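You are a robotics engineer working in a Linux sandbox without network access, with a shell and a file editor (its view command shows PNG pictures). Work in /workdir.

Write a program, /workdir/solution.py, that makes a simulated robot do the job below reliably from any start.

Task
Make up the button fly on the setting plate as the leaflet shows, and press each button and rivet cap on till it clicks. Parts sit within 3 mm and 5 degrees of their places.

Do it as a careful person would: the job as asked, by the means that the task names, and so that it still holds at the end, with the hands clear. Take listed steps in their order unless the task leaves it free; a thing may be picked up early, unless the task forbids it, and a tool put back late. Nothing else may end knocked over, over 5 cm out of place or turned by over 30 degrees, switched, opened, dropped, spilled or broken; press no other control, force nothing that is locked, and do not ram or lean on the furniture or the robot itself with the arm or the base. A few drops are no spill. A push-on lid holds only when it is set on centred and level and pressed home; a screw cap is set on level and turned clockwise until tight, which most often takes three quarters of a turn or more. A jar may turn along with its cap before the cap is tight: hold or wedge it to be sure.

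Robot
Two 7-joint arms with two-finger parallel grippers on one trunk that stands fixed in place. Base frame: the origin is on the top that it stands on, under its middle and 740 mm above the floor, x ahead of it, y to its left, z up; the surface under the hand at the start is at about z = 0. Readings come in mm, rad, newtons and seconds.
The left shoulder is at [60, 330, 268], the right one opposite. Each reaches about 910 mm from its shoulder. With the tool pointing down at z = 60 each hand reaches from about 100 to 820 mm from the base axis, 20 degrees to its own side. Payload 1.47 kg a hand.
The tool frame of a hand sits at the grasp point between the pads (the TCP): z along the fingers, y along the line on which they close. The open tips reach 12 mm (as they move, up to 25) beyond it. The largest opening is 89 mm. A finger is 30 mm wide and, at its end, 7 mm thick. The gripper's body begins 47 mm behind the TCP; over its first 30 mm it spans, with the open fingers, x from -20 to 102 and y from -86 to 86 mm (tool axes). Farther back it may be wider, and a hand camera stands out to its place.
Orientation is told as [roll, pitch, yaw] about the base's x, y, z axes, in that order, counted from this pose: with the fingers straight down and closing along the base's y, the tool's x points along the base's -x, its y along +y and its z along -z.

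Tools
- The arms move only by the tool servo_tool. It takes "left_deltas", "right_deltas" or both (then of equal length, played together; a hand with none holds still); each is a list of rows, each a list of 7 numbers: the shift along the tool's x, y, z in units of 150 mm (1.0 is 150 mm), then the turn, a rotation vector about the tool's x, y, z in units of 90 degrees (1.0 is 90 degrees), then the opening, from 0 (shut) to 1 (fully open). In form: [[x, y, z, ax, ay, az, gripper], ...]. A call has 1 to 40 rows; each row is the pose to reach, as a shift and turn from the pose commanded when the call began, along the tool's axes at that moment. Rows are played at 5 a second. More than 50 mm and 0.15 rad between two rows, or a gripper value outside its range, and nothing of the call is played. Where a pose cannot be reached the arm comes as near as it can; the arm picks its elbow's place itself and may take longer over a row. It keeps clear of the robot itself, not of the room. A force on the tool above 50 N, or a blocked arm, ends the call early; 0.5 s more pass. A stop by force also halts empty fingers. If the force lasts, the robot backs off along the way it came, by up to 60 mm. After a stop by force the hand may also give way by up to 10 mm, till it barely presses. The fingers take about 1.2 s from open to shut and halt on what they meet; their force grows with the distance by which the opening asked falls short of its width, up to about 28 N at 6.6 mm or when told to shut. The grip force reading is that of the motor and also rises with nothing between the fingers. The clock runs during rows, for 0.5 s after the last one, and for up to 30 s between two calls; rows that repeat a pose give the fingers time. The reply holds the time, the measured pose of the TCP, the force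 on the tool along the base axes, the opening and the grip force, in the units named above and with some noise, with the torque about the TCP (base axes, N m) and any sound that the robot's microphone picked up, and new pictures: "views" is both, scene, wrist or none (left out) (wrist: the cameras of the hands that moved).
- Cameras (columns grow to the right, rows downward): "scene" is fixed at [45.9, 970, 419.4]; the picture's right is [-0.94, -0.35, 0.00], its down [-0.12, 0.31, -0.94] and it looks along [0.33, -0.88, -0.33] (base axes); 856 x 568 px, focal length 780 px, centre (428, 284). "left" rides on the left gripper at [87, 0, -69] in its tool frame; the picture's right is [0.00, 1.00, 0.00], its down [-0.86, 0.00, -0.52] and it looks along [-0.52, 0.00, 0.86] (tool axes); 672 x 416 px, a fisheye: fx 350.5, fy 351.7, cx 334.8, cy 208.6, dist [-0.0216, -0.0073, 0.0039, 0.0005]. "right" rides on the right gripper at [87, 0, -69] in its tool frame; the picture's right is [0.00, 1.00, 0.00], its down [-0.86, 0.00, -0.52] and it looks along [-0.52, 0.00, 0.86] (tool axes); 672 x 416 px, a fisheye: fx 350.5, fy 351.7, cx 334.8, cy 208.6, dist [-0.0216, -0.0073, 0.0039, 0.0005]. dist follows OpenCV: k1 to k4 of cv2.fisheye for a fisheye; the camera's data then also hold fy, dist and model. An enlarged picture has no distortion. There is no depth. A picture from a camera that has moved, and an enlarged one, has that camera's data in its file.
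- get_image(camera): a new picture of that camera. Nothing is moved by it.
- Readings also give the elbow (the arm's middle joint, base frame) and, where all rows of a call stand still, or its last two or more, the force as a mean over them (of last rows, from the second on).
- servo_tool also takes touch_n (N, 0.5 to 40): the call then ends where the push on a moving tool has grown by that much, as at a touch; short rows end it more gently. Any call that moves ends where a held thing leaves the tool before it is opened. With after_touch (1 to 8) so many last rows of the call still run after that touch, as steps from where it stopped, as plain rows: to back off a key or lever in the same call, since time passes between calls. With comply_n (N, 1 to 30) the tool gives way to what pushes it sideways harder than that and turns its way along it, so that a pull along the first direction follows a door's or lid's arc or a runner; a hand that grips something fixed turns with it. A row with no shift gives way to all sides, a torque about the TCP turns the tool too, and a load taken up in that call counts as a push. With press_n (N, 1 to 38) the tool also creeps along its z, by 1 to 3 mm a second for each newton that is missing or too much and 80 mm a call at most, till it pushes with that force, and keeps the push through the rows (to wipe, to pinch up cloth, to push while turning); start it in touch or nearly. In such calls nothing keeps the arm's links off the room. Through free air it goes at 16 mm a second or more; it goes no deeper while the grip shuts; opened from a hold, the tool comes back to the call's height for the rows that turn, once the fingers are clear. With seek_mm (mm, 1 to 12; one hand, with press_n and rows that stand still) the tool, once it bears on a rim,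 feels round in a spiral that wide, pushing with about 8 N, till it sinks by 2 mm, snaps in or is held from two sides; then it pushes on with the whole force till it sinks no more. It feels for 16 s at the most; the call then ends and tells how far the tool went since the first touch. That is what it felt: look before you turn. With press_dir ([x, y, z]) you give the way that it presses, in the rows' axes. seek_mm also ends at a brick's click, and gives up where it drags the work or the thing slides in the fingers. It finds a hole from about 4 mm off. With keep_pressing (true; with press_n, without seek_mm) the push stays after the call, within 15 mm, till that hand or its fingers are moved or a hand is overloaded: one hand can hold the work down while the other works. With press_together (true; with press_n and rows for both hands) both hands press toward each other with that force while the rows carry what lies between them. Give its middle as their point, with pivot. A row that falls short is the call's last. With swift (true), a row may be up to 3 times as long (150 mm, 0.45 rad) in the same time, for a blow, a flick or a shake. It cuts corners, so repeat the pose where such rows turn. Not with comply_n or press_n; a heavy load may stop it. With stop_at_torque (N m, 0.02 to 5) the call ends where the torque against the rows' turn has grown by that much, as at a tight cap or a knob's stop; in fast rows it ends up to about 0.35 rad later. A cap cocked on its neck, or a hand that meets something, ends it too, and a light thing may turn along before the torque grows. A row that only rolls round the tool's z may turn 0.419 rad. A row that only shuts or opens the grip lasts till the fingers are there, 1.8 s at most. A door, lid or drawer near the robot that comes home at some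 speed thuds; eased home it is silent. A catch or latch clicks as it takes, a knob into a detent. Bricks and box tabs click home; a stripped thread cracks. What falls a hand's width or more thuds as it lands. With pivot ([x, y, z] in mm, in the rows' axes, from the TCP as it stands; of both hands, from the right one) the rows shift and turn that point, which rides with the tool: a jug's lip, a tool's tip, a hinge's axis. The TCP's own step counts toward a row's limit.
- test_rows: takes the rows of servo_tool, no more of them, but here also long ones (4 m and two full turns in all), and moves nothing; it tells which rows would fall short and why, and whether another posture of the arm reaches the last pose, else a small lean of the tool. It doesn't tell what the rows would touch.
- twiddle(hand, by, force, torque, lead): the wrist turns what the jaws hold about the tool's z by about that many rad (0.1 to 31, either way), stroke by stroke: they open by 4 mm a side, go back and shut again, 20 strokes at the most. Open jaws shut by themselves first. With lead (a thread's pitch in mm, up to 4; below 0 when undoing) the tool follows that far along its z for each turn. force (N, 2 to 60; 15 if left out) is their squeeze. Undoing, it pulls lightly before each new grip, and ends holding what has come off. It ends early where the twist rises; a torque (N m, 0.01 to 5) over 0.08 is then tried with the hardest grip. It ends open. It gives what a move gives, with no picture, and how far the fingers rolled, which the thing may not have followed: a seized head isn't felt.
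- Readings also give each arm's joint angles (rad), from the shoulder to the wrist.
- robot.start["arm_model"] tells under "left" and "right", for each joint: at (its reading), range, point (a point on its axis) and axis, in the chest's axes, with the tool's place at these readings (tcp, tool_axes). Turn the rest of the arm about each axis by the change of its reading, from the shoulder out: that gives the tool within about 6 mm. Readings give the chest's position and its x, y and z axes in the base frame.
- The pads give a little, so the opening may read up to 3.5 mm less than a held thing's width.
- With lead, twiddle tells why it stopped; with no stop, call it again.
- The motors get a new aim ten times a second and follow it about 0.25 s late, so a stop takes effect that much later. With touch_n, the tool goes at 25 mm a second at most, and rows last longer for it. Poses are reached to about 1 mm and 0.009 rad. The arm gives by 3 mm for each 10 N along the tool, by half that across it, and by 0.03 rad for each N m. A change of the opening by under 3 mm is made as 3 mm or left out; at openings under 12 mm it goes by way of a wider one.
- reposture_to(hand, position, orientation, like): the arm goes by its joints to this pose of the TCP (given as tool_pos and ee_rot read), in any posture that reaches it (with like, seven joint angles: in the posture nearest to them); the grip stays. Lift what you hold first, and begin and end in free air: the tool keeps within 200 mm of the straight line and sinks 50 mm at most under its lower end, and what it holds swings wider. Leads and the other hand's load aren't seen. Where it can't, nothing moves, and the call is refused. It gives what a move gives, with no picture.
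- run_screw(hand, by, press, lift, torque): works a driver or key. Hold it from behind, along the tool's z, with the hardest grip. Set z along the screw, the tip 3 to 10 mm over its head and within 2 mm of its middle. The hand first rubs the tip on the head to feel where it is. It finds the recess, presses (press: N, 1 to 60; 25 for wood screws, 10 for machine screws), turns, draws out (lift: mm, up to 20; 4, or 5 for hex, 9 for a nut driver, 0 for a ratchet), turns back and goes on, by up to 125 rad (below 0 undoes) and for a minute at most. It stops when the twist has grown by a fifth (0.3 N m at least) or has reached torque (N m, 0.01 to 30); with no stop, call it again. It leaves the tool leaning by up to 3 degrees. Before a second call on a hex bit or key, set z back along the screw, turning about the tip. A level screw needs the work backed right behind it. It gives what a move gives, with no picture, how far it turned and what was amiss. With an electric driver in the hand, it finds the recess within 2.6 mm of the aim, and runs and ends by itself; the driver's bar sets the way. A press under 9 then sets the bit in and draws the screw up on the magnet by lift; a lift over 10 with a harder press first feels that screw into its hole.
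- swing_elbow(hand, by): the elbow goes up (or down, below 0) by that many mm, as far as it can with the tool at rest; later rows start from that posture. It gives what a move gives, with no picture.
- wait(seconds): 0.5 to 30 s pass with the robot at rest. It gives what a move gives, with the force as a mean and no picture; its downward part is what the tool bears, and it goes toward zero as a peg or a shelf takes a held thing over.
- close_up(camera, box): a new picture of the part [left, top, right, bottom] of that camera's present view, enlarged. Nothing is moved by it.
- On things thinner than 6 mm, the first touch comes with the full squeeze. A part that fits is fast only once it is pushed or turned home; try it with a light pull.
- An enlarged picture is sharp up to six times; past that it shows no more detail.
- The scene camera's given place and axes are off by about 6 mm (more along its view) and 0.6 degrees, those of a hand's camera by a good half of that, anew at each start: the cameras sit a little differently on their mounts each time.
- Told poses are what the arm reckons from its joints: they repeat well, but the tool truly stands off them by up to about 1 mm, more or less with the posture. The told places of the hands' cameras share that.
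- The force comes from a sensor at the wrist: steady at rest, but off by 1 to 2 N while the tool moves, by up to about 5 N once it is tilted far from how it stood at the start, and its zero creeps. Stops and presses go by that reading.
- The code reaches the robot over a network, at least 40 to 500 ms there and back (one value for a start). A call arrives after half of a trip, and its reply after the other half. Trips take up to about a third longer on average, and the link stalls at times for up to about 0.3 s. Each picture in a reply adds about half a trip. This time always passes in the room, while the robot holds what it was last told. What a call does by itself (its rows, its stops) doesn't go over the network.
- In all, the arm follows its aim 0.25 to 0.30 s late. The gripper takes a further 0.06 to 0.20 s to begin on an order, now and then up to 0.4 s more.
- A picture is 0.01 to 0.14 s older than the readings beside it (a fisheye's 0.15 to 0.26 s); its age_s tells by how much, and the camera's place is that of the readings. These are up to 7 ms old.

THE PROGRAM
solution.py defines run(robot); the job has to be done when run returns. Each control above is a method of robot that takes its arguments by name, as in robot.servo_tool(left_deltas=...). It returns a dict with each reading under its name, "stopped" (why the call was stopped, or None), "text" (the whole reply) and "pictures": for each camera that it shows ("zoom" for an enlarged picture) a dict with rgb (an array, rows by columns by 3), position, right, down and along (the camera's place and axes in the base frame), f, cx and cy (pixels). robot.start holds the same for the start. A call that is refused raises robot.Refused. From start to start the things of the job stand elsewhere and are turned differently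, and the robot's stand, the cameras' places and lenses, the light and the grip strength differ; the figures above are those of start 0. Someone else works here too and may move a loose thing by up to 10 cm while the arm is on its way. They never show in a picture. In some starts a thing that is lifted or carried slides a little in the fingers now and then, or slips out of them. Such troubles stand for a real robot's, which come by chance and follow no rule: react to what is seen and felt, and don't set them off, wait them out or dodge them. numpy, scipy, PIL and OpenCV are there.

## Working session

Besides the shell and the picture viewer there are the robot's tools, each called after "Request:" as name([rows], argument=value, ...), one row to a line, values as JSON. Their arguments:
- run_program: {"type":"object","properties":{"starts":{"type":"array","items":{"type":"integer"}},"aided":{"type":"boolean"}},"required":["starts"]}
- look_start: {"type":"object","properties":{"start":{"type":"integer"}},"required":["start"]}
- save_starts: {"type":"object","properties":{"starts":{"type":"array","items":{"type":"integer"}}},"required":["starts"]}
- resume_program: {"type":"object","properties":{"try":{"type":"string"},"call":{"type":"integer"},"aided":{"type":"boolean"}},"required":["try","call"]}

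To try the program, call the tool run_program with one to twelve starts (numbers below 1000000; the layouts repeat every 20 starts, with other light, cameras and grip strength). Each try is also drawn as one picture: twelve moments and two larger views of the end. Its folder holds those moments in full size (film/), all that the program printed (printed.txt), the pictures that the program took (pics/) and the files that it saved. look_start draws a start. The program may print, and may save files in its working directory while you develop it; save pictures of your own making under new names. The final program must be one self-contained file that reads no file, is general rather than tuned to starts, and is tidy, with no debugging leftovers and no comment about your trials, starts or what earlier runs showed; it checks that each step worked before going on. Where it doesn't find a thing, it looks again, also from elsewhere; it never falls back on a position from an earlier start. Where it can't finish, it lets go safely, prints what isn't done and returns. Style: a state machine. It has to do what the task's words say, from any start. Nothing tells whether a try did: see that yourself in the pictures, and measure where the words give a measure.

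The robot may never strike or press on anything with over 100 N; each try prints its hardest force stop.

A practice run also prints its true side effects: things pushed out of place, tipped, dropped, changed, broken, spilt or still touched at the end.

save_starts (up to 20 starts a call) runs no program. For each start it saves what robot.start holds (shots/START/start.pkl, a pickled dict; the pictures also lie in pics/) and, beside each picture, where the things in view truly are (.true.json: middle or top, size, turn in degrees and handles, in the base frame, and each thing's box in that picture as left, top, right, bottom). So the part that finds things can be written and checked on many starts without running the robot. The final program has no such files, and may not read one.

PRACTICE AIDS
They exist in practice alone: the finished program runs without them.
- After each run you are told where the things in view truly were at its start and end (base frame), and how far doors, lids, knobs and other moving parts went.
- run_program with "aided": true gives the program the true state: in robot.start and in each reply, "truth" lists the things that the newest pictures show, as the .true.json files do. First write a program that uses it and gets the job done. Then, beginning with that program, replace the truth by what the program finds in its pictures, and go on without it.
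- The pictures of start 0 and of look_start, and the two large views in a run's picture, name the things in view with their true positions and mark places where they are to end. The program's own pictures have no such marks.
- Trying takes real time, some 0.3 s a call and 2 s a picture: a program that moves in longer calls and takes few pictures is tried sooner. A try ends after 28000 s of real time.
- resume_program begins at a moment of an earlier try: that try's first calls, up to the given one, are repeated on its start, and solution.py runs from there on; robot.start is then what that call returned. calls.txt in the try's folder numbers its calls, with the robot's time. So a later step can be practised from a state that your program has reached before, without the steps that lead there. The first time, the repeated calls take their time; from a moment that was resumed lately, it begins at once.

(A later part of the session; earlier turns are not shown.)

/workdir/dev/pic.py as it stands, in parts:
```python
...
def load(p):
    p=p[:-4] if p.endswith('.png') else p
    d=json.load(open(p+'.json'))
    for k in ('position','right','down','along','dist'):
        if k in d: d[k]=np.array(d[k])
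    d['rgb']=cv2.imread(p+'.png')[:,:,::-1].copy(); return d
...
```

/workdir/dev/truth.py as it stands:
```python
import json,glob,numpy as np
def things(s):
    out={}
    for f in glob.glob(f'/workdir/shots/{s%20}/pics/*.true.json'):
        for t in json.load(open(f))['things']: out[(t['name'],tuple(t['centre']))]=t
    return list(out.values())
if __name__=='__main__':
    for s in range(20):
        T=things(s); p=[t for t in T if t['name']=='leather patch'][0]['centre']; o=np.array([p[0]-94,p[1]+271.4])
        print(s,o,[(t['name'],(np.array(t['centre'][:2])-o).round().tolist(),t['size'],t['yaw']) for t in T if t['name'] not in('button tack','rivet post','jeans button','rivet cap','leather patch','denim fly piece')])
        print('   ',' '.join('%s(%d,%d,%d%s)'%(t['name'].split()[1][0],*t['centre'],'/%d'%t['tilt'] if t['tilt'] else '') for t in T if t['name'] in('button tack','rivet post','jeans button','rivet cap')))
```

```bash
cd /workdir && sed -n '/BUTTON 0/,$p' runs/005_start2/printed.txt | cut -c1-230; grep -n "PART 0" -A14 runs/005_start2/printed.txt | cut -c1-220
```

```text
BUTTON 0
right go [260.   0.  80.] err [ 0.4 -0.2 -0.3] [ 0.002 -0.002  0.002] F [0.1, -0.2, 0.3] w 31.2 0.0  245.2
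right go [260.    0.   38.4] err [ 0.  -0.5 -0.5] [ 0.002 -0.002  0.   ] F [0.3, 0.0, 0.2] w 31.2 0.1  246.7
right go [260.    0.4  38.8] err [ 0.9 -0.4  0.6] [ 0.003 -0.002  0.   ] F [0.0, 0.0, 0.1] w 31.2 0.0  247.9
right go [259.3   0.4  38. ] err [0.32 0.1  0.1 ] [ 0.002 -0.002  0.002] F [0.0, 0.1, 0.1] w 31.2 0.0  249.1
right go [259.6   0.   38.2] err [ 0.4  -0.5  -0.24] [ 0.003 -0.002  0.   ] F [0.1, 0.1, 0.2] w 31.2 0.0  250.3
right go [259.6   0.4  38.6] err [ 0.4  -0.8  -0.56] [ 0.003 -0.002  0.002] F [0.2, 0.2, 0.2] w 31.2 0.1  251.5
  exact [ 0.  -0.4 -0.4]
right go [259.6   0.4  38.6] err [ 1.1  -0.7  -0.66] [ 0.003 -0.002  0.002] F [0.3, -0.2, 0.1] w 18.7 28.1  253.3
right go [260.   0.  80.] err [ 0.6 -0.2 -0.5] [ 0.003 -0.002  0.   ] F [0.1, 0.3, -0.1] w 18.7 27.8  255.4
right go [315.3 230.1  80. ] err [ 0.4  0.  -0.6] [ 0.002 -0.002  0.002] F [0.2, 0.0, -0.1] w 18.7 27.8  257.6
right go [315.3 230.1  66. ] err [-0.2  0.1  0.3] [ 0.003 -0.004  0.002] F [0.2, 0.1, 0.1] w 18.7 27.8  258.9
  exact [-0.2  0.1  0.3]
right go [315.3 230.1  50. ] err [0.1 0.1 5.1] [ 0.003 -0.002  0.002] F [0.2, 0.0, 1.3] w 18.7 27.8 stopped in row 23 (right hand): the force on the tool changed by as mu 265.5
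   at [315.4 230.2  55.1] [0.927, 0.705, 0.272, 1.576, -0.227, 0.888, -1.862]
right go [315.4 230.2  35.1] err [ 1.9  2.1 15.9] [ 0.008 -0.007 -0.002] F [-2.7, -9.3, 24.9] w 19.2 28.5  274.6
    ['heard: snap']
   at [317.3 232.3  51. ] [0.925, 0.716, 0.271, 1.576, -0.236, 0.869, -1.857]
right go [317.3 232.3  51. ] err [-0.5 -0.7  0.6] [0. 0. 0.] F [0.0, 0.1, -0.1] w 29.6 0.1  277.1
right go [315.3 230.1  85. ] err [ -1.6  -2.  -16.6] [-0.011  0.007 -0.   ] F [0.0, 0.1, 0.0] w 29.6 0.0  279.6
   at [313.7 228.1  68.4] [0.916, 0.679, 0.286, 1.581, -0.229, 0.913, -1.859]
BUTTON 1
right go [324. -98.  80.] err [0.7 0.1 0.6] [0.002 0.003 0.002] F [0.1, 0.1, 0.2] w 29.6 0.1  284.0
right go [324.  -98.   38.4] err [ 1.   0.1 -0.1] [0.    0.005 0.   ] F [0.2, 0.1, 0.2] w 29.6 0.0  285.3
right go [323.2 -98.1  38.5] err [ 0.5  -0.22  0.02] [ 0.002  0.003 -0.   ] F [0.0, 0.0, 0.0] w 29.6 0.0  286.6
right go [323.4 -97.8  38.4] err [ 0.36 -0.46  0.1 ] [ 0.002  0.003 -0.   ] F [0.1, 0.0, -0.1] w 29.6 0.1  287.9
right go [323.6 -97.6  38.3] err [ 1.2  -0.4   0.18] [ 0.002  0.003 -0.   ] F [0.0, 0.1, 0.2] w 29.6 0.1  289.1
right go [323.  -97.6  38.2] err [0.34 0.2  0.16] [ 0.002  0.003 -0.   ] F [-0.1, 0.2, 0.2] w 29.6 0.2  290.4
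  exact [-0.7  0.6  0. ]
right go [323.  -97.6  38.2] err [0.44 0.1  0.26] [ 0.002  0.003 -0.   ] F [-0.1, 0.1, 0.2] w 18.7 27.2  292.2
right go [324. -98.  80.] err [0.7 0.4 0.6] [0.002 0.003 0.002] F [0.0, 0.2, 0.0] w 18.7 27.8  294.2
right go [315.3 193.3  80. ] err [0.8 0.  0.3] [0.    0.003 0.   ] F [0.1, 0.0, 0.1] w 18.7 28.2  297.0
right go [315.3 193.3  66. ] err [-0.2 -0.1  0.7] [0.002 0.003 0.002] F [0.1, 0.0, 0.0] w 18.7 27.4  298.2
  exact [-0.2 -0.1  0.7]
right go [315.3 193.3  50. ] err [-0.1 -0.2  5.6] [ 0.002  0.003 -0.   ] F [0.1, -0.1, 1.2] w 18.7 27.9 stopped in row 23 (right hand): the force on the tool changed by as mu 304.6
   at [315.2 193.1  55.6] [0.843, 0.609, 0.316, 1.747, -0.239, 0.824, -1.874]
right go [315.2 193.1  35.6] err [ 0.8  1.4 15.8] [ 0.    -0.005  0.002] F [-5.6, -13.9, 29.3] w 18.7 28.1  313.7
    ['heard: snap']
   at [316.  194.5  51.4] [0.846, 0.62, 0.312, 1.742, -0.248, 0.817, -1.869]
right go [316.  194.5  51.4] err [-0.1 -0.9  0.4] [-0.     0.     0.002] F [0.1, -0.1, 0.2] w 29.1 0.0  316.1
right go [315.3 193.3  85. ] err [ -0.9  -1.5 -16.1] [-0.     0.     0.002] F [0.1, 0.0, 0.2] w 29.1 0.1  318.6
   at [314.4 191.8  68.9] [0.833, 0.581, 0.33, 1.751, -0.241, 0.846, -1.873]
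BUTTON 2
right go [ 451. -130.   80.] err [0.1 0.  0.2] [-0.002  0.003  0.   ] F [0.0, 0.1, 0.0] w 29.1 0.2  323.0
right go [ 451.  -130.    38.4] err [ 0.1  0.  -0.6] [-0.002  0.005  0.   ] F [0.3, 0.0, 0.2] w 29.1 0.0  324.4
  exact [ 0.1  0.  -0.6]
right go [ 451.  -130.    38.4] err [ 0.   0.1 -0.2] [-0.002  0.003  0.   ] F [0.0, -0.1, 0.3] w 18.7 28.3  326.3
right go [ 451. -130.   80.] err [ 0.   0.1 -0.1] [-0.002  0.003  0.   ] F [0.1, 0.2, 0.1] w 18.7 27.3  328.2
right go [315.3 154.1  80. ] err [-0.1  0.2 -0.3] [-0.004  0.003  0.   ] F [0.2, 0.0, 0.2] w 18.7 28.1  330.9
right go [315.3 154.1  66. ] err [0.3 0.5 0.6] [-0.002  0.003  0.   ] F [0.1, 0.1, 0.1] w 18.7 27.6  332.2
right go [315.1 153.7  65.5] err [0.74 0.7  0.88] [-0.002  0.003  0.   ] F [0.3, 0.0, 0.1] w 18.7 27.8  333.5
right go [314.7 153.5  65.2] err [ 0.14  0.44 -0.4 ] [-0.002  0.003  0.   ] F [0.2, -0.1, 0.1] w 18.7 28.0  334.7
right go [315.1 153.6  66.2] err [0.34 0.78 0.14] [-0.002  0.003  0.   ] F [0.0, 0.0, 0.4] w 18.7 27.8  335.9
right go [315.  153.4  65.9] err [0.32 1.02 0.28] [-0.002  0.003  0.   ] F [0.0, -0.1, 0.3] w 18.7 27.8  337.2
  exact [0.  0.3 0.2]
right go [315.  153.4  49.9] err [0.82 0.62 5.38] [-0.002  0.003  0.   ] F [0.0, 0.1, 1.2] w 18.7 27.8 stopped in row 23 (right hand): the force on the tool changed by as mu 343.5
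   at [315.8 154.   55.3] [0.752, 0.517, 0.361, 1.908, -0.251, 0.764, -1.888]
right go [315.8 154.   55.3] err [-0.1 -0.3 -0.4] [0. 0. 0.] F [-0.2, 0.1, 0.2] w 28.9 0.0  345.2
right go [315.3 154.1  70. ] err [ 0.  -0.5  0.4] [0. 0. 0.] F [0.1, 0.0, 0.2] w 28.9 0.0  346.8
right go [315.3 154.1  70. ] err [ 0.  -0.5  0.1] [0. 0. 0.] F [0.0, -0.1, 0.1] w 0.0 22.8  349.3
right go [315.3 154.1  55. ] err [ 0.  -0.2  6. ] [0. 0. 0.] F [0.0, 0.1, 1.2] w 0.0 22.3 stopped in row 20 (right hand): the force on the tool changed by as mu 354.2
   at [315.3 153.9  61. ] [0.747, 0.506, 0.368, 1.906, -0.248, 0.777, -1.89]
right go [315.3 153.9  41. ] err [ 1.   4.7 18.5] [ 0.003 -0.003 -0.   ] F [-0.3, -1.3, 3.3] w 0.0 22.9 stopped in row 33 (right hand): the force on the tool passed its limit 361.7
    ['stops so far: 1, the hardest at 50 N']
   at [316.3 158.6  59.5] [0.752, 0.52, 0.368, 1.892, -0.257, 0.775, -1.881]
right go [316.3 158.6  59.5] err [ 0.2 -0.2 -0.3] [ 0.004 -0.002 -0.001] F [0.3, 0.4, -0.2] w 28.9 0.0  363.6
    ['stops so far: 1, the hardest at 50 N']
right go [315.3 154.1  85. ] err [ 0.  -0.3 -0.3] [ 0.004 -0.002 -0.001] F [-0.1, 0.2, -0.1] w 28.9 0.0  366.0
    ['stops so far: 1, the hardest at 50 N']
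BUTTON 3
right go [ 361. -171.   80.] err [-0.2 -0.3 -1.8] [ 0.005 -0.004  0.001] F [0.1, 0.2, -0.3] w 23.9 0.0  370.3
    ['stops so far: 1, the hardest at 50 N']
right go [ 361.  -171.    36.2] err [-0.5 -0.1 -2. ] [ 0.005 -0.002 -0.001] F [0.1, 0.1, 0.4] w 23.9 0.0  371.8
    ['stops so far: 1, the hardest at 50 N']
right go [ 361.4 -170.9   37.8] err [ 0.3  -0.08 -1.6 ] [ 0.005 -0.004 -0.001] F [0.1, 0.1, 0.3] w 23.9 0.1  373.0
    ['stops so far: 1, the hardest at 50 N']
right go [ 360.8 -170.9   37.8] err [ 0.46 -0.18 -1.8 ] [ 0.005 -0.004 -0.001] F [0.2, 0.2, 0.0] w 23.9 0.0  374.3
    ['stops so far: 1, the hardest at 50 N']
right go [ 360.6 -170.8   38. ] err [ 0.8  -0.26 -1.96] [ 0.005 -0.004 -0.001] F [0.1, 0.1, 0.0] w 23.9 0.0  375.4
    ['stops so far: 1, the hardest at 50 N']
right go [ 360.3 -170.8   38.1] err [ 1.12 -0.34 -2.12] [ 0.005 -0.004 -0.001] F [0.1, 0.1, 0.1] w 23.9 0.0  376.7
    ['stops so far: 1, the hardest at 50 N']
  exact [ 0.4 -0.1 -0.2]
right go [ 360.3 -170.8   38.1] err [ 0.42 -0.64 -2.42] [ 0.005 -0.004 -0.001] F [0.0, 0.3, 0.2] w 12.0 28.2  378.5
    ['stops so far: 1, the hardest at 50 N']
right go [ 361. -171.   80.] err [ 0.5  0.1 -1.8] [ 0.005 -0.004  0.001] F [0.2, 0.3, -0.2] w 12.0 28.1  380.6
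    ['stops so far: 1, the hardest at 50 N']
right go [270.3 230.1  80. ] err [-0.5 -0.3 -0.5] [ 0.004 -0.004 -0.001] F [0.0, 0.0, -0.2] w 12.0 27.8  383.8
    ['stops so far: 1, the hardest at 50 N']
right go [270.3 230.1  63.8] err [ 0.  -0.1  1.3] [ 0.007 -0.003  0.002] F [-0.1, -0.1, 0.5] w 12.0 27.5  385.0
    ['stops so far: 1, the hardest at 50 N']
  exact [ 0.  -0.1  1.3]
right go [270.3 230.1  47.8] err [0.  0.3 7.9] [ 0.005 -0.002  0.   ] F [0.3, 0.2, 1.2] w 12.0 27.7 stopped in row 18 (right hand): the force on the tool changed by as mu 390.3
    ['stops so far: 1, the hardest at 50 N']
   at [270.3 230.4  55.7] [0.881, 0.672, 0.398, 1.667, -0.323, 0.862, -1.73]
right go [270.3 230.4  55.7] err [ 1.   2.4 -3.4] [ 0.004 -0.005  0.   ] F [-4.4, -16.4, 37.6] w 12.0 28.0  394.6
    ['stops so far: 1, the hardest at 50 N']
   at [271.3 232.8  52.3] [0.885, 0.684, 0.396, 1.658, -0.332, 0.857, -1.723]
  now [271.3 232.8  52.3]
right go [271.3 232.8  52.3] err [-0.2 -0.1  1.1] [-0.002  0.    -0.002] F [0.1, 0.3, 0.1] w 22.1 0.0  397.1
    ['stops so far: 1, the hardest at 50 N']
right go [270.3 230.1  85. ] err [ -1.   -2.9 -22.2] [-0.003  0.004 -0.002] F [0.2, 0.0, 0.1] w 22.1 0.1  399.5
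    ['stops so far: 1, the hardest at 50 N']
   at [269.3 227.2  62.8] [0.867, 0.651, 0.412, 1.682, -0.325, 0.869, -1.726]
right go [300. 100. 150.] err [0.4 0.3 0.3] [0. 0. 0.] F [0.3, 0.2, 0.0] w 22.1 0.0  402.5
    ['stops so far: 1, the hardest at 50 N']
4:PART 0
5-right go [204.  -5.  70.] err [-0.4  0.   0.4] [0.003 0.002 0.002] F [0.0, 0.1, 0.1] w 16.1 0.0  19.0
6-right go [204.   -5.   37.5] err [ 0.   0.  -0.3] [0.002 0.002 0.002] F [0.4, 0.0, 0.2] w 16.1 0.1  21.4
7-right go [204.   -5.   37.5] err [0.  0.1 0. ] [0.002 0.002 0.002] F [0.4, 0.0, 0.2] w 2.9 24.5  23.4
8-right go [204.  -5.  75.] err [ 0.  -0.1  0.4] [0.003 0.002 0.002] F [0.2, 0.0, 0.1] w 2.9 24.4  26.4
9-right go [324.3 230.1  75. ] err [ 0.4  0.  -0.8] [0.002 0.002 0.002] F [0.3, -0.1, 0.1] w 2.9 24.6  29.6
10-right go [324.3 230.1  53. ] err [-0.3 -0.2 -0.4] [0.002 0.002 0.002] F [-0.1, 0.1, -0.1] w 2.9 24.5  30.9
11-right go [324.5 230.3  53.3] err [-0.14 -0.36 -0.42] [0.003 0.002 0.002] F [0.0, 0.1, 0.0] w 2.9 25.1  32.2
12-  exact [ 0.1 -0.2 -0.1]
13-right go [324.5 230.3  45.3] err [-0.14 -0.26  2.28] [0.003 0.002 0.002] F [-0.2, 0.1, 0.7] w 2.9 24.6 stopped in row 15 (right hand): the force on the tool changed by as mu 37.0
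14-   at [324.4 230.   47.6] [0.995, 0.719, 0.168, 1.557, -0.14, 0.874, -1.93]
15-right go [324.4 230.   47.6] err [ 0.  -0.1 -0.2] [-0.001 -0.     0.   ] F [0.1, -0.1, 0.3] w 12.0 0.1  38.4
16-right go [324.4 229.9  82.4] err [-0.1  0.3  0.2] [0. 0. 0.] F [0.1, 0.2, 0.0] w 12.0 0.0  40.8
17-PART 1
18-right go [216. -40.  70.] err [-0.7  0.6  0.2] [-0.004 -0.004 -0.   ] F [0.2, 0.1, 0.0] w 16.1 0.0  45.1
```

```bash
cd /workdir && python dev/truth.py | cut -c1-330 | awk 'NR%2==0'; python dev/truth.py | head -1; python -c "
import pickle
d=pickle.load(open('shots/0/start.pkl','rb')); print(d.keys()); print(d['text'][:1500]); print({k:(v if k!='rgb' else v.shape) for k,v in d['pictures']['left'].items()})"
```

```text
    t(195,-5,15) t(207,-40,15) t(175,51,15) t(160,-254,6) t(119,-88,6) p(442,215,16) p(410,66,16) b(260,0,14) b(296,-165,14) b(286,-44,14) b(368,-146,14) b(334,-89,14) c(172,108,13) c(174,-35,13)
    t(245,-55,15) t(257,-90,15) t(508,-137,15) t(275,-261,6) t(252,-228,15) p(405,-35,16) p(498,-7,16) b(310,-50,14) b(325,-88,14) b(351,-135,14) b(213,29,14) b(310,-228,14) c(473,-242,4) c(390,-243,4)
    t(195,-5,15) t(207,-40,15) t(326,-147,15) t(193,-190,6) t(225,-190,6) p(391,64,16) p(326,25,16) b(260,0,14) b(171,88,14) b(324,-98,14) b(451,-130,14) b(138,-56,5/180) c(435,-183,6/90) c(361,-171,13)
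    t(195,-55,15) t(207,-90,15) t(327,-147,15) t(91,-191,6) t(216,-198,15) p(381,98,16) b(260,-50,14) b(437,-151,14) b(175,-94,14) b(269,-125,14) b(413,-217,14) c(297,-93,13) c(365,-137,13)
    t(245,-55,15) t(257,-90,15) t(414,-194,15) t(199,-278,6) t(270,-270,6) p(421,32,16) p(431,69,16) b(310,-50,14) b(215,51,14) b(476,-191,14) b(352,-241,5) b(326,-161,14) c(206,17,6/90) c(382,-134,13)
    t(195,-55,15) t(207,-90,15) t(363,-189,15) t(55,-221,6) t(143,-134,6) p(305,-105,16) p(361,-68,16) b(260,-50,14) b(246,-243,5) b(331,-144,14) b(400,-135,14) b(322,-221,14) c(411,-221,13) c(422,-172,13)
    t(195,-5,15) t(207,-40,15) t(269,-174,15) t(69,-154,6) t(123,-160,6) p(458,195,16) p(474,13,3/110) b(260,0,14) b(353,-68,14) b(372,-111,14) b(424,-129,14) b(452,-87,14) c(152,-68,4) c(385,-183,6/90)
    t(195,-5,15) t(207,-40,15) t(147,-5,3/118) t(109,-90,6) t(187,-194,6) p(423,193,16) p(377,61,16) b(260,0,14) b(438,-96,14) b(304,-86,14) b(357,-179,14) b(378,-87,14) c(385,-148,13) c(151,63,4)
    t(195,-105,15) t(207,-140,15) t(364,-202,15) t(218,-316,6) t(58,-225,6) p(421,-65,16) p(454,-149,16) b(260,-100,14) b(301,-139,14) b(149,-132,5) b(439,-224,14) b(300,-84,14) c(166,-72,13) c(357,-292,4)
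    t(245,-55,15) t(257,-90,15) t(469,-197,15) t(281,-265,6) t(174,-182,6) p(521,217,7) p(472,0,16) b(310,-50,14) b(370,-165,14) b(376,-225,14) b(199,-79,7/51) b(302,-148,14) c(349,-26,13) c(479,-142,13)
    t(245,-55,15) t(257,-90,15) t(414,-132,15) t(216,-201,15) t(143,-133,6) p(445,36,16) p(469,-5,16) b(310,-50,14) b(349,-39,14) b(411,-245,5) b(457,-142,14) b(186,-106,5/180) c(425,-189,13) c(325,-220,13)
    t(245,-55,15) t(257,-90,15) t(333,-135,15) t(270,-312,6) t(273,-345,6) p(419,204,16) p(450,111,16) b(310,-50,14) b(433,-170,14) b(491,-214,14) b(395,-212,14) b(517,-130,7/53) c(519,-170,6/90) c(437,-242,4)
    t(195,-5,15) t(207,-40,15) t(283,-33,15) t(137,-161,6) t(223,-261,6) p(429,36,16) p(392,200,16) b(260,0,14) b(309,-164,14) b(346,-149,14) b(447,-156,14) b(303,-119,14) c(437,-99,13) c(301,-75,13)
    t(245,-5,15) t(257,-40,15) t(225,174,15) t(142,-110,6) t(259,-194,3/118) p(509,146,16) p(432,176,16) b(310,0,14) b(377,-179,14) b(211,14,14) b(432,-78,14) b(428,-162,14) c(214,52,13) c(441,-125,13)
    t(195,-55,15) t(207,-90,15) t(175,100,15) t(211,-238,6) t(169,-181,15) p(389,-2,16) p(410,84,16) b(260,-50,14) b(383,-238,6/13) b(153,-42,7/53) b(267,-129,14) b(246,-242,5) c(333,-224,13) c(352,-180,13)
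    t(245,-55,15) t(257,-90,15) t(224,27,15) t(278,-238,8/38) t(104,-178,6) p(474,37,16) p(481,162,16) b(310,-50,14) b(216,-104,14) b(502,-135,14) b(400,-197,14) b(315,-238,6/13) c(422,-129,13) c(357,-215,13)
    t(245,-55,15) t(257,-90,15) t(353,-67,15) t(290,-272,6) t(178,-328,6) p(411,-90,16) p(509,-37,16) b(310,-50,14) b(368,-186,14) b(359,-132,14) b(488,-129,14) b(472,-183,14) c(398,-234,6/90) c(423,-154,13)
    t(195,-5,15) t(207,-40,15) t(153,-16,6) t(150,-101,6) t(235,-120,15) p(433,61,16) p(381,69,16) b(260,0,14) b(164,169,14) b(443,-101,14) b(354,-194,5) b(393,-139,14) c(149,24,4) c(310,-105,13)
    t(245,-55,15) t(257,-90,15) t(413,-189,15) t(219,-141,15) t(193,-298,6) p(443,197,16) p(458,102,16) b(310,-50,14) b(355,-58,14) b(297,-241,5) b(198,-73,5) b(260,-131,14) c(494,-161,13) c(514,-115,6/90)
    t(195,-5,15) t(207,-40,15) t(148,-65,6) t(66,-102,6) t(134,-132,6) p(451,177,16) p(326,19,16) b(260,0,14) b(396,-191,7/53) b(435,-135,14) b(545,-114,5) b(379,-85,14) c(325,-140,13) c(272,-158,13)
0 [316.  231.4] []
dict_keys(['stopped', 'text', 'clock', 'left_tool_pos', 'left_ee_rot', 'left_contact_force', 'left_moment', 'left_width', 'left_gripper_force', 'left_joint angles', 'left_elbow', 'right_tool_pos', 'right_ee_rot', 'right_contact_force', 'right_moment', 'right_width', 'right_gripper_force', 'right_joint angles', 'right_elbow', 'chest position', 'chest axes', 'pictures', 'arm_model'])
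clock: 0.0
left_tool_pos: [372.3, 120.5, 347.2]
left_ee_rot: [0.0, 0.0, -0.002]
left_contact_force: [-0.1, 0.0, 0.1]
left_moment: [0.0, -0.01, 0.0]
left_width: 88.8
left_gripper_force: 0.0
left_joint angles: [1.012, -0.37, -0.339, 2.044, -0.122, 1.449, -2.435]
left_elbow: [43.1, 389.8, 559.1]
right_tool_pos: [417.7, -199.2, 265.8]
right_ee_rot: [0.0, 0.0, 0.0]
right_contact_force: [0.0, -0.1, 0.1]
right_moment: [0.01, 0.0, 0.0]
right_width: 88.8
right_gripper_force: 0.1
right_joint angles: [0.6, -0.33, -0.222, 2.257, -0.077, 1.21, -2.723]
right_elbow: [28.0, -366.0, 562.0]
chest position: [0.1, 0.1, 268.1]
chest axes: [[1.0, 0.0004, 0.0], [-0.0004, 1.0, 0.0], [0.0, 0.0, 1.0]]
{'position': array([284.2, 121.9, 415.3]), 'right': array([1.4e-03, 1.0e+00, 1.0e-04]), 'down': array([ 0.8566, -0.0013,  0.5159]), 'along': array([ 5.159e-01, -6.000e-04, -8.566e-01]), 'f': 350.5, 'cx': 334.8, 'cy': 208.6, 'fy': 351.7, 'dist': array([-0.0216, -0.0073,  0.0039,  0.0005]), 'model': 'fisheye', 'age_s': 0.214, 'rgb': (416, 672, 3)}
```

```bash
cd /workdir && ls -la dev/src dev/*.sh 2>&1; sed -n '/PART 1/,/BUTTON 0/p' runs/005_start2/printed.txt | cut -c1-200 | grep -v "^right go.*\] w [0-9.]* [0-9.]*  [0-9.]*$"
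```

```text
ls: cannot access 'dev/*.sh': No such file or directory
dev/src:
total 84
drwxr-xr-x 2 agent agent  4096 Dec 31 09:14 .
drwxr-xr-x 3 agent agent  4096 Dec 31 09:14 ..
-rw-r--r-- 1 agent agent  3331 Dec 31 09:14 00_head.py
-rw-r--r-- 1 agent agent  7166 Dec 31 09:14 10_shapes.py
-rw-r--r-- 1 agent agent 12486 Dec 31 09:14 20_vision.py
-rw-r--r-- 1 agent agent  5162 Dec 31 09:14 30_bench.py
-rw-r--r-- 1 agent agent 11388 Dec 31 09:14 40_arm.py
-rw-r--r-- 1 agent agent 15095 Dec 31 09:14 50_plan.py
-rw-r--r-- 1 agent agent 11656 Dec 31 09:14 60_find.py
PART 1
  exact [ 0.3  0.1 -0.1]
right go [324.7 192.4  44.9] err [0.2  0.32 5.08] [-0.004 -0.004 -0.   ] F [0.1, -0.3, 0.8] w 2.9 24.8 stopped in row 9 (right hand): the force on the tool changed by as muc 64.9
   at [324.9 192.7  50. ] [0.932, 0.616, 0.199, 1.73, -0.164, 0.813, -1.934]
right go [324.9 192.7  50. ] err [-1.6  0.2 -1.7] [-0.008  0.002 -0.021] F [-0.5, -0.5, 1.0] w 2.9 24.8 stopped in row 5 (right hand): it sank and bears again, or is held fro 76.6
    ['the right tool went since the first touch: [-1.7, -1.0, -1.7]']
   at [323.3 192.9  48.3] [0.927, 0.625, 0.208, 1.719, -0.175, 0.826, -1.902]
  now [323.3 192.9  48.3]
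PART 2
  exact [-0.1  0.1  0. ]
right go [323.3 156.4  44.8] err [ 1.06 -0.12  4.36] [-0.     0.002  0.002] F [0.0, -0.3, 0.4] w 2.9 24.5 stopped in row 10 (right hand): the force on the tool changed by as mu 102.9
   at [324.4 156.3  49.2] [0.86, 0.529, 0.232, 1.885, -0.168, 0.749, -1.958]
right go [324.4 156.3  49.2] err [-0.2 -1.5 -3.2] [-0.009  0.008 -0.012] F [0.0, -0.6, 1.1] w 2.9 24.7 stopped in row 5 (right hand): it sank and bears again, or is held fro 116.0
    ['the right tool went since the first touch: [-0.7, -2.6, -3.0]']
   at [324.2 154.8  46. ] [0.843, 0.538, 0.25, 1.88, -0.178, 0.757, -1.943]
  now [324.2 154.8  46. ]
PART 3
  exact [ 0.1  0.  -0.3]
right go [279.3 229.8  44.4] err [0.3  0.22 3.26] [ 0.002  0.002 -0.   ] F [0.2, 0.1, 0.8] w 2.9 24.8 stopped in row 13 (right hand): the force on the tool changed by as mu 139.0
   at [279.6 230.   47.7] [0.967, 0.675, 0.278, 1.653, -0.229, 0.843, -1.803]
PART 4
  exact [-0.5 -0.1 -0.7]
right go [237.7 230.5  44.8] err [-0.8   0.12  3.66] [-0.002 -0.003  0.002] F [0.0, 0.1, 0.6] w 2.9 25.3 stopped in row 10 (right hand): the force on the tool changed by as mu 165.9
   at [236.9 230.6  48.5] [0.99, 0.642, 0.323, 1.717, -0.265, 0.826, -1.709]
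DENIM
left go [394.5 393.   90. ] err [-0.7  0.6  0. ] [ 0.003  0.005 -0.005] F [-0.2, -0.1, 0.0] w 61.9 0.1  178.7
left go [394.5 393.   46. ] err [-0.7  0.4 -0.1] [ 0.003  0.005 -0.005] F [-0.4, -0.1, -0.2] w 61.9 0.0  180.2
left go [395.1 392.7  46.1] err [-0.06  1.32 -0.08] [ 0.003  0.005 -0.005] F [-0.2, 0.0, -0.2] w 61.9 0.0  181.5
left go [394.7 391.9  46.1] err [-0.66  0.52 -0.08] [ 0.003  0.003 -0.005] F [-0.2, -0.1, -0.2] w 61.9 0.0  182.7
left go [395.1 392.4  46.1] err [-1.06  0.14 -0.08] [ 0.003  0.003 -0.005] F [-0.2, -0.1, -0.1] w 61.9 0.2  184.0
left go [395.5 392.8  46.1] err [-0.76  1.14 -0.08] [ 0.003  0.005 -0.005] F [-0.3, 0.1, -0.2] w 61.9 0.1  185.2
  exact [0.2 0.9 0. ]
left go [395.5 392.8  46.1] err [-0.66  1.14  0.02] [ 0.003  0.003 -0.005] F [-0.4, -0.2, 0.2] w 42.1 16.1  187.4
left go [394.5 393.   85. ] err [-0.4  0.8 -0.1] [ 0.003  0.003 -0.005] F [0.0, 0.1, -0.7] w 42.1 16.1  189.8
left go [315.3 173.1  85. ] err [-1.2  1.2 -0.5] [ 0.002  0.003 -0.005] F [-0.3, -0.1, -0.6] w 42.1 16.2  193.2
left go [315.3 173.1  60. ] err [-0.9  1.3 -0.1] [ 0.003  0.005 -0.005] F [0.0, 0.1, -0.5] w 42.1 16.1  194.3
left go [316.  172.1  60.1] err [-1.32  1.34 -0.18] [ 0.002  0.003 -0.005] F [-0.1, 0.1, -0.3] w 42.1 16.5  195.6
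left go [316.5 171.8  60.2] err [-1.9   1.58 -0.56] [ 0.002  0.003 -0.005] F [-0.1, 0.1, -0.2] w 42.1 16.3  197.7
left go [317.1 171.6  60.5] err [-1.96  1.02 -0.28] [ 0.003  0.003 -0.005] F [0.1, -0.1, -0.4] w 42.1 15.5  199.0
left go [317.2 172.   60.3] err [-1.42  0.82 -0.02] [ 0.002  0.003 -0.005] F [0.0, 0.1, -0.5] w 42.1 16.2  200.3
  exact [ 0.5 -0.3  0.3]
left go [317.2 172.   40.3] err [-1.92  1.72 14.88] [ 0.005  0.007 -0.003] F [-0.2, 0.0, 0.9] w 42.1 16.1 stopped in row 10 (left hand): the force on the tool changed by as muc 204.2
   at [315.3 173.7  55.2] [0.068, -0.227, 0.531, 2.836, 0.229, 0.522, 1.955]
left go [315.3 173.7  55.2] err [ 0.2 -0.3 -1.2] [0. 0. 0.] F [-0.1, 0.0, 0.0] w 60.3 0.0  206.0
left go [315.3 173.1 110. ] err [ 0.2 -0.1 -0.8] [-0.001 -0.004 -0.   ] F [-0.3, -0.1, -0.3] w 60.3 0.1  208.6
left go [380. 420. 250.] err [ 0.6 -1.  -1.2] [-0.    -0.004 -0.   ] F [-0.1, 0.0, -0.2] w 60.3 0.0  212.3
PATCH
  exact [ 0.  -0.4  0.2]
  exact [ 0.  -0.2  0.3]
right go [249.3 230.1  39. ] err [-0.7 -0.5  6.5] [ 0.     0.    -0.003] F [0.1, -0.3, 0.7] w 68.1 17.3 stopped in row 18 (right hand): the force on the tool changed by as mu 236.7
   at [248.6 229.6  45.5] [1.148, 0.63, 0.113, 1.712, -0.093, 0.805, -0.264]
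BUTTON 0
```

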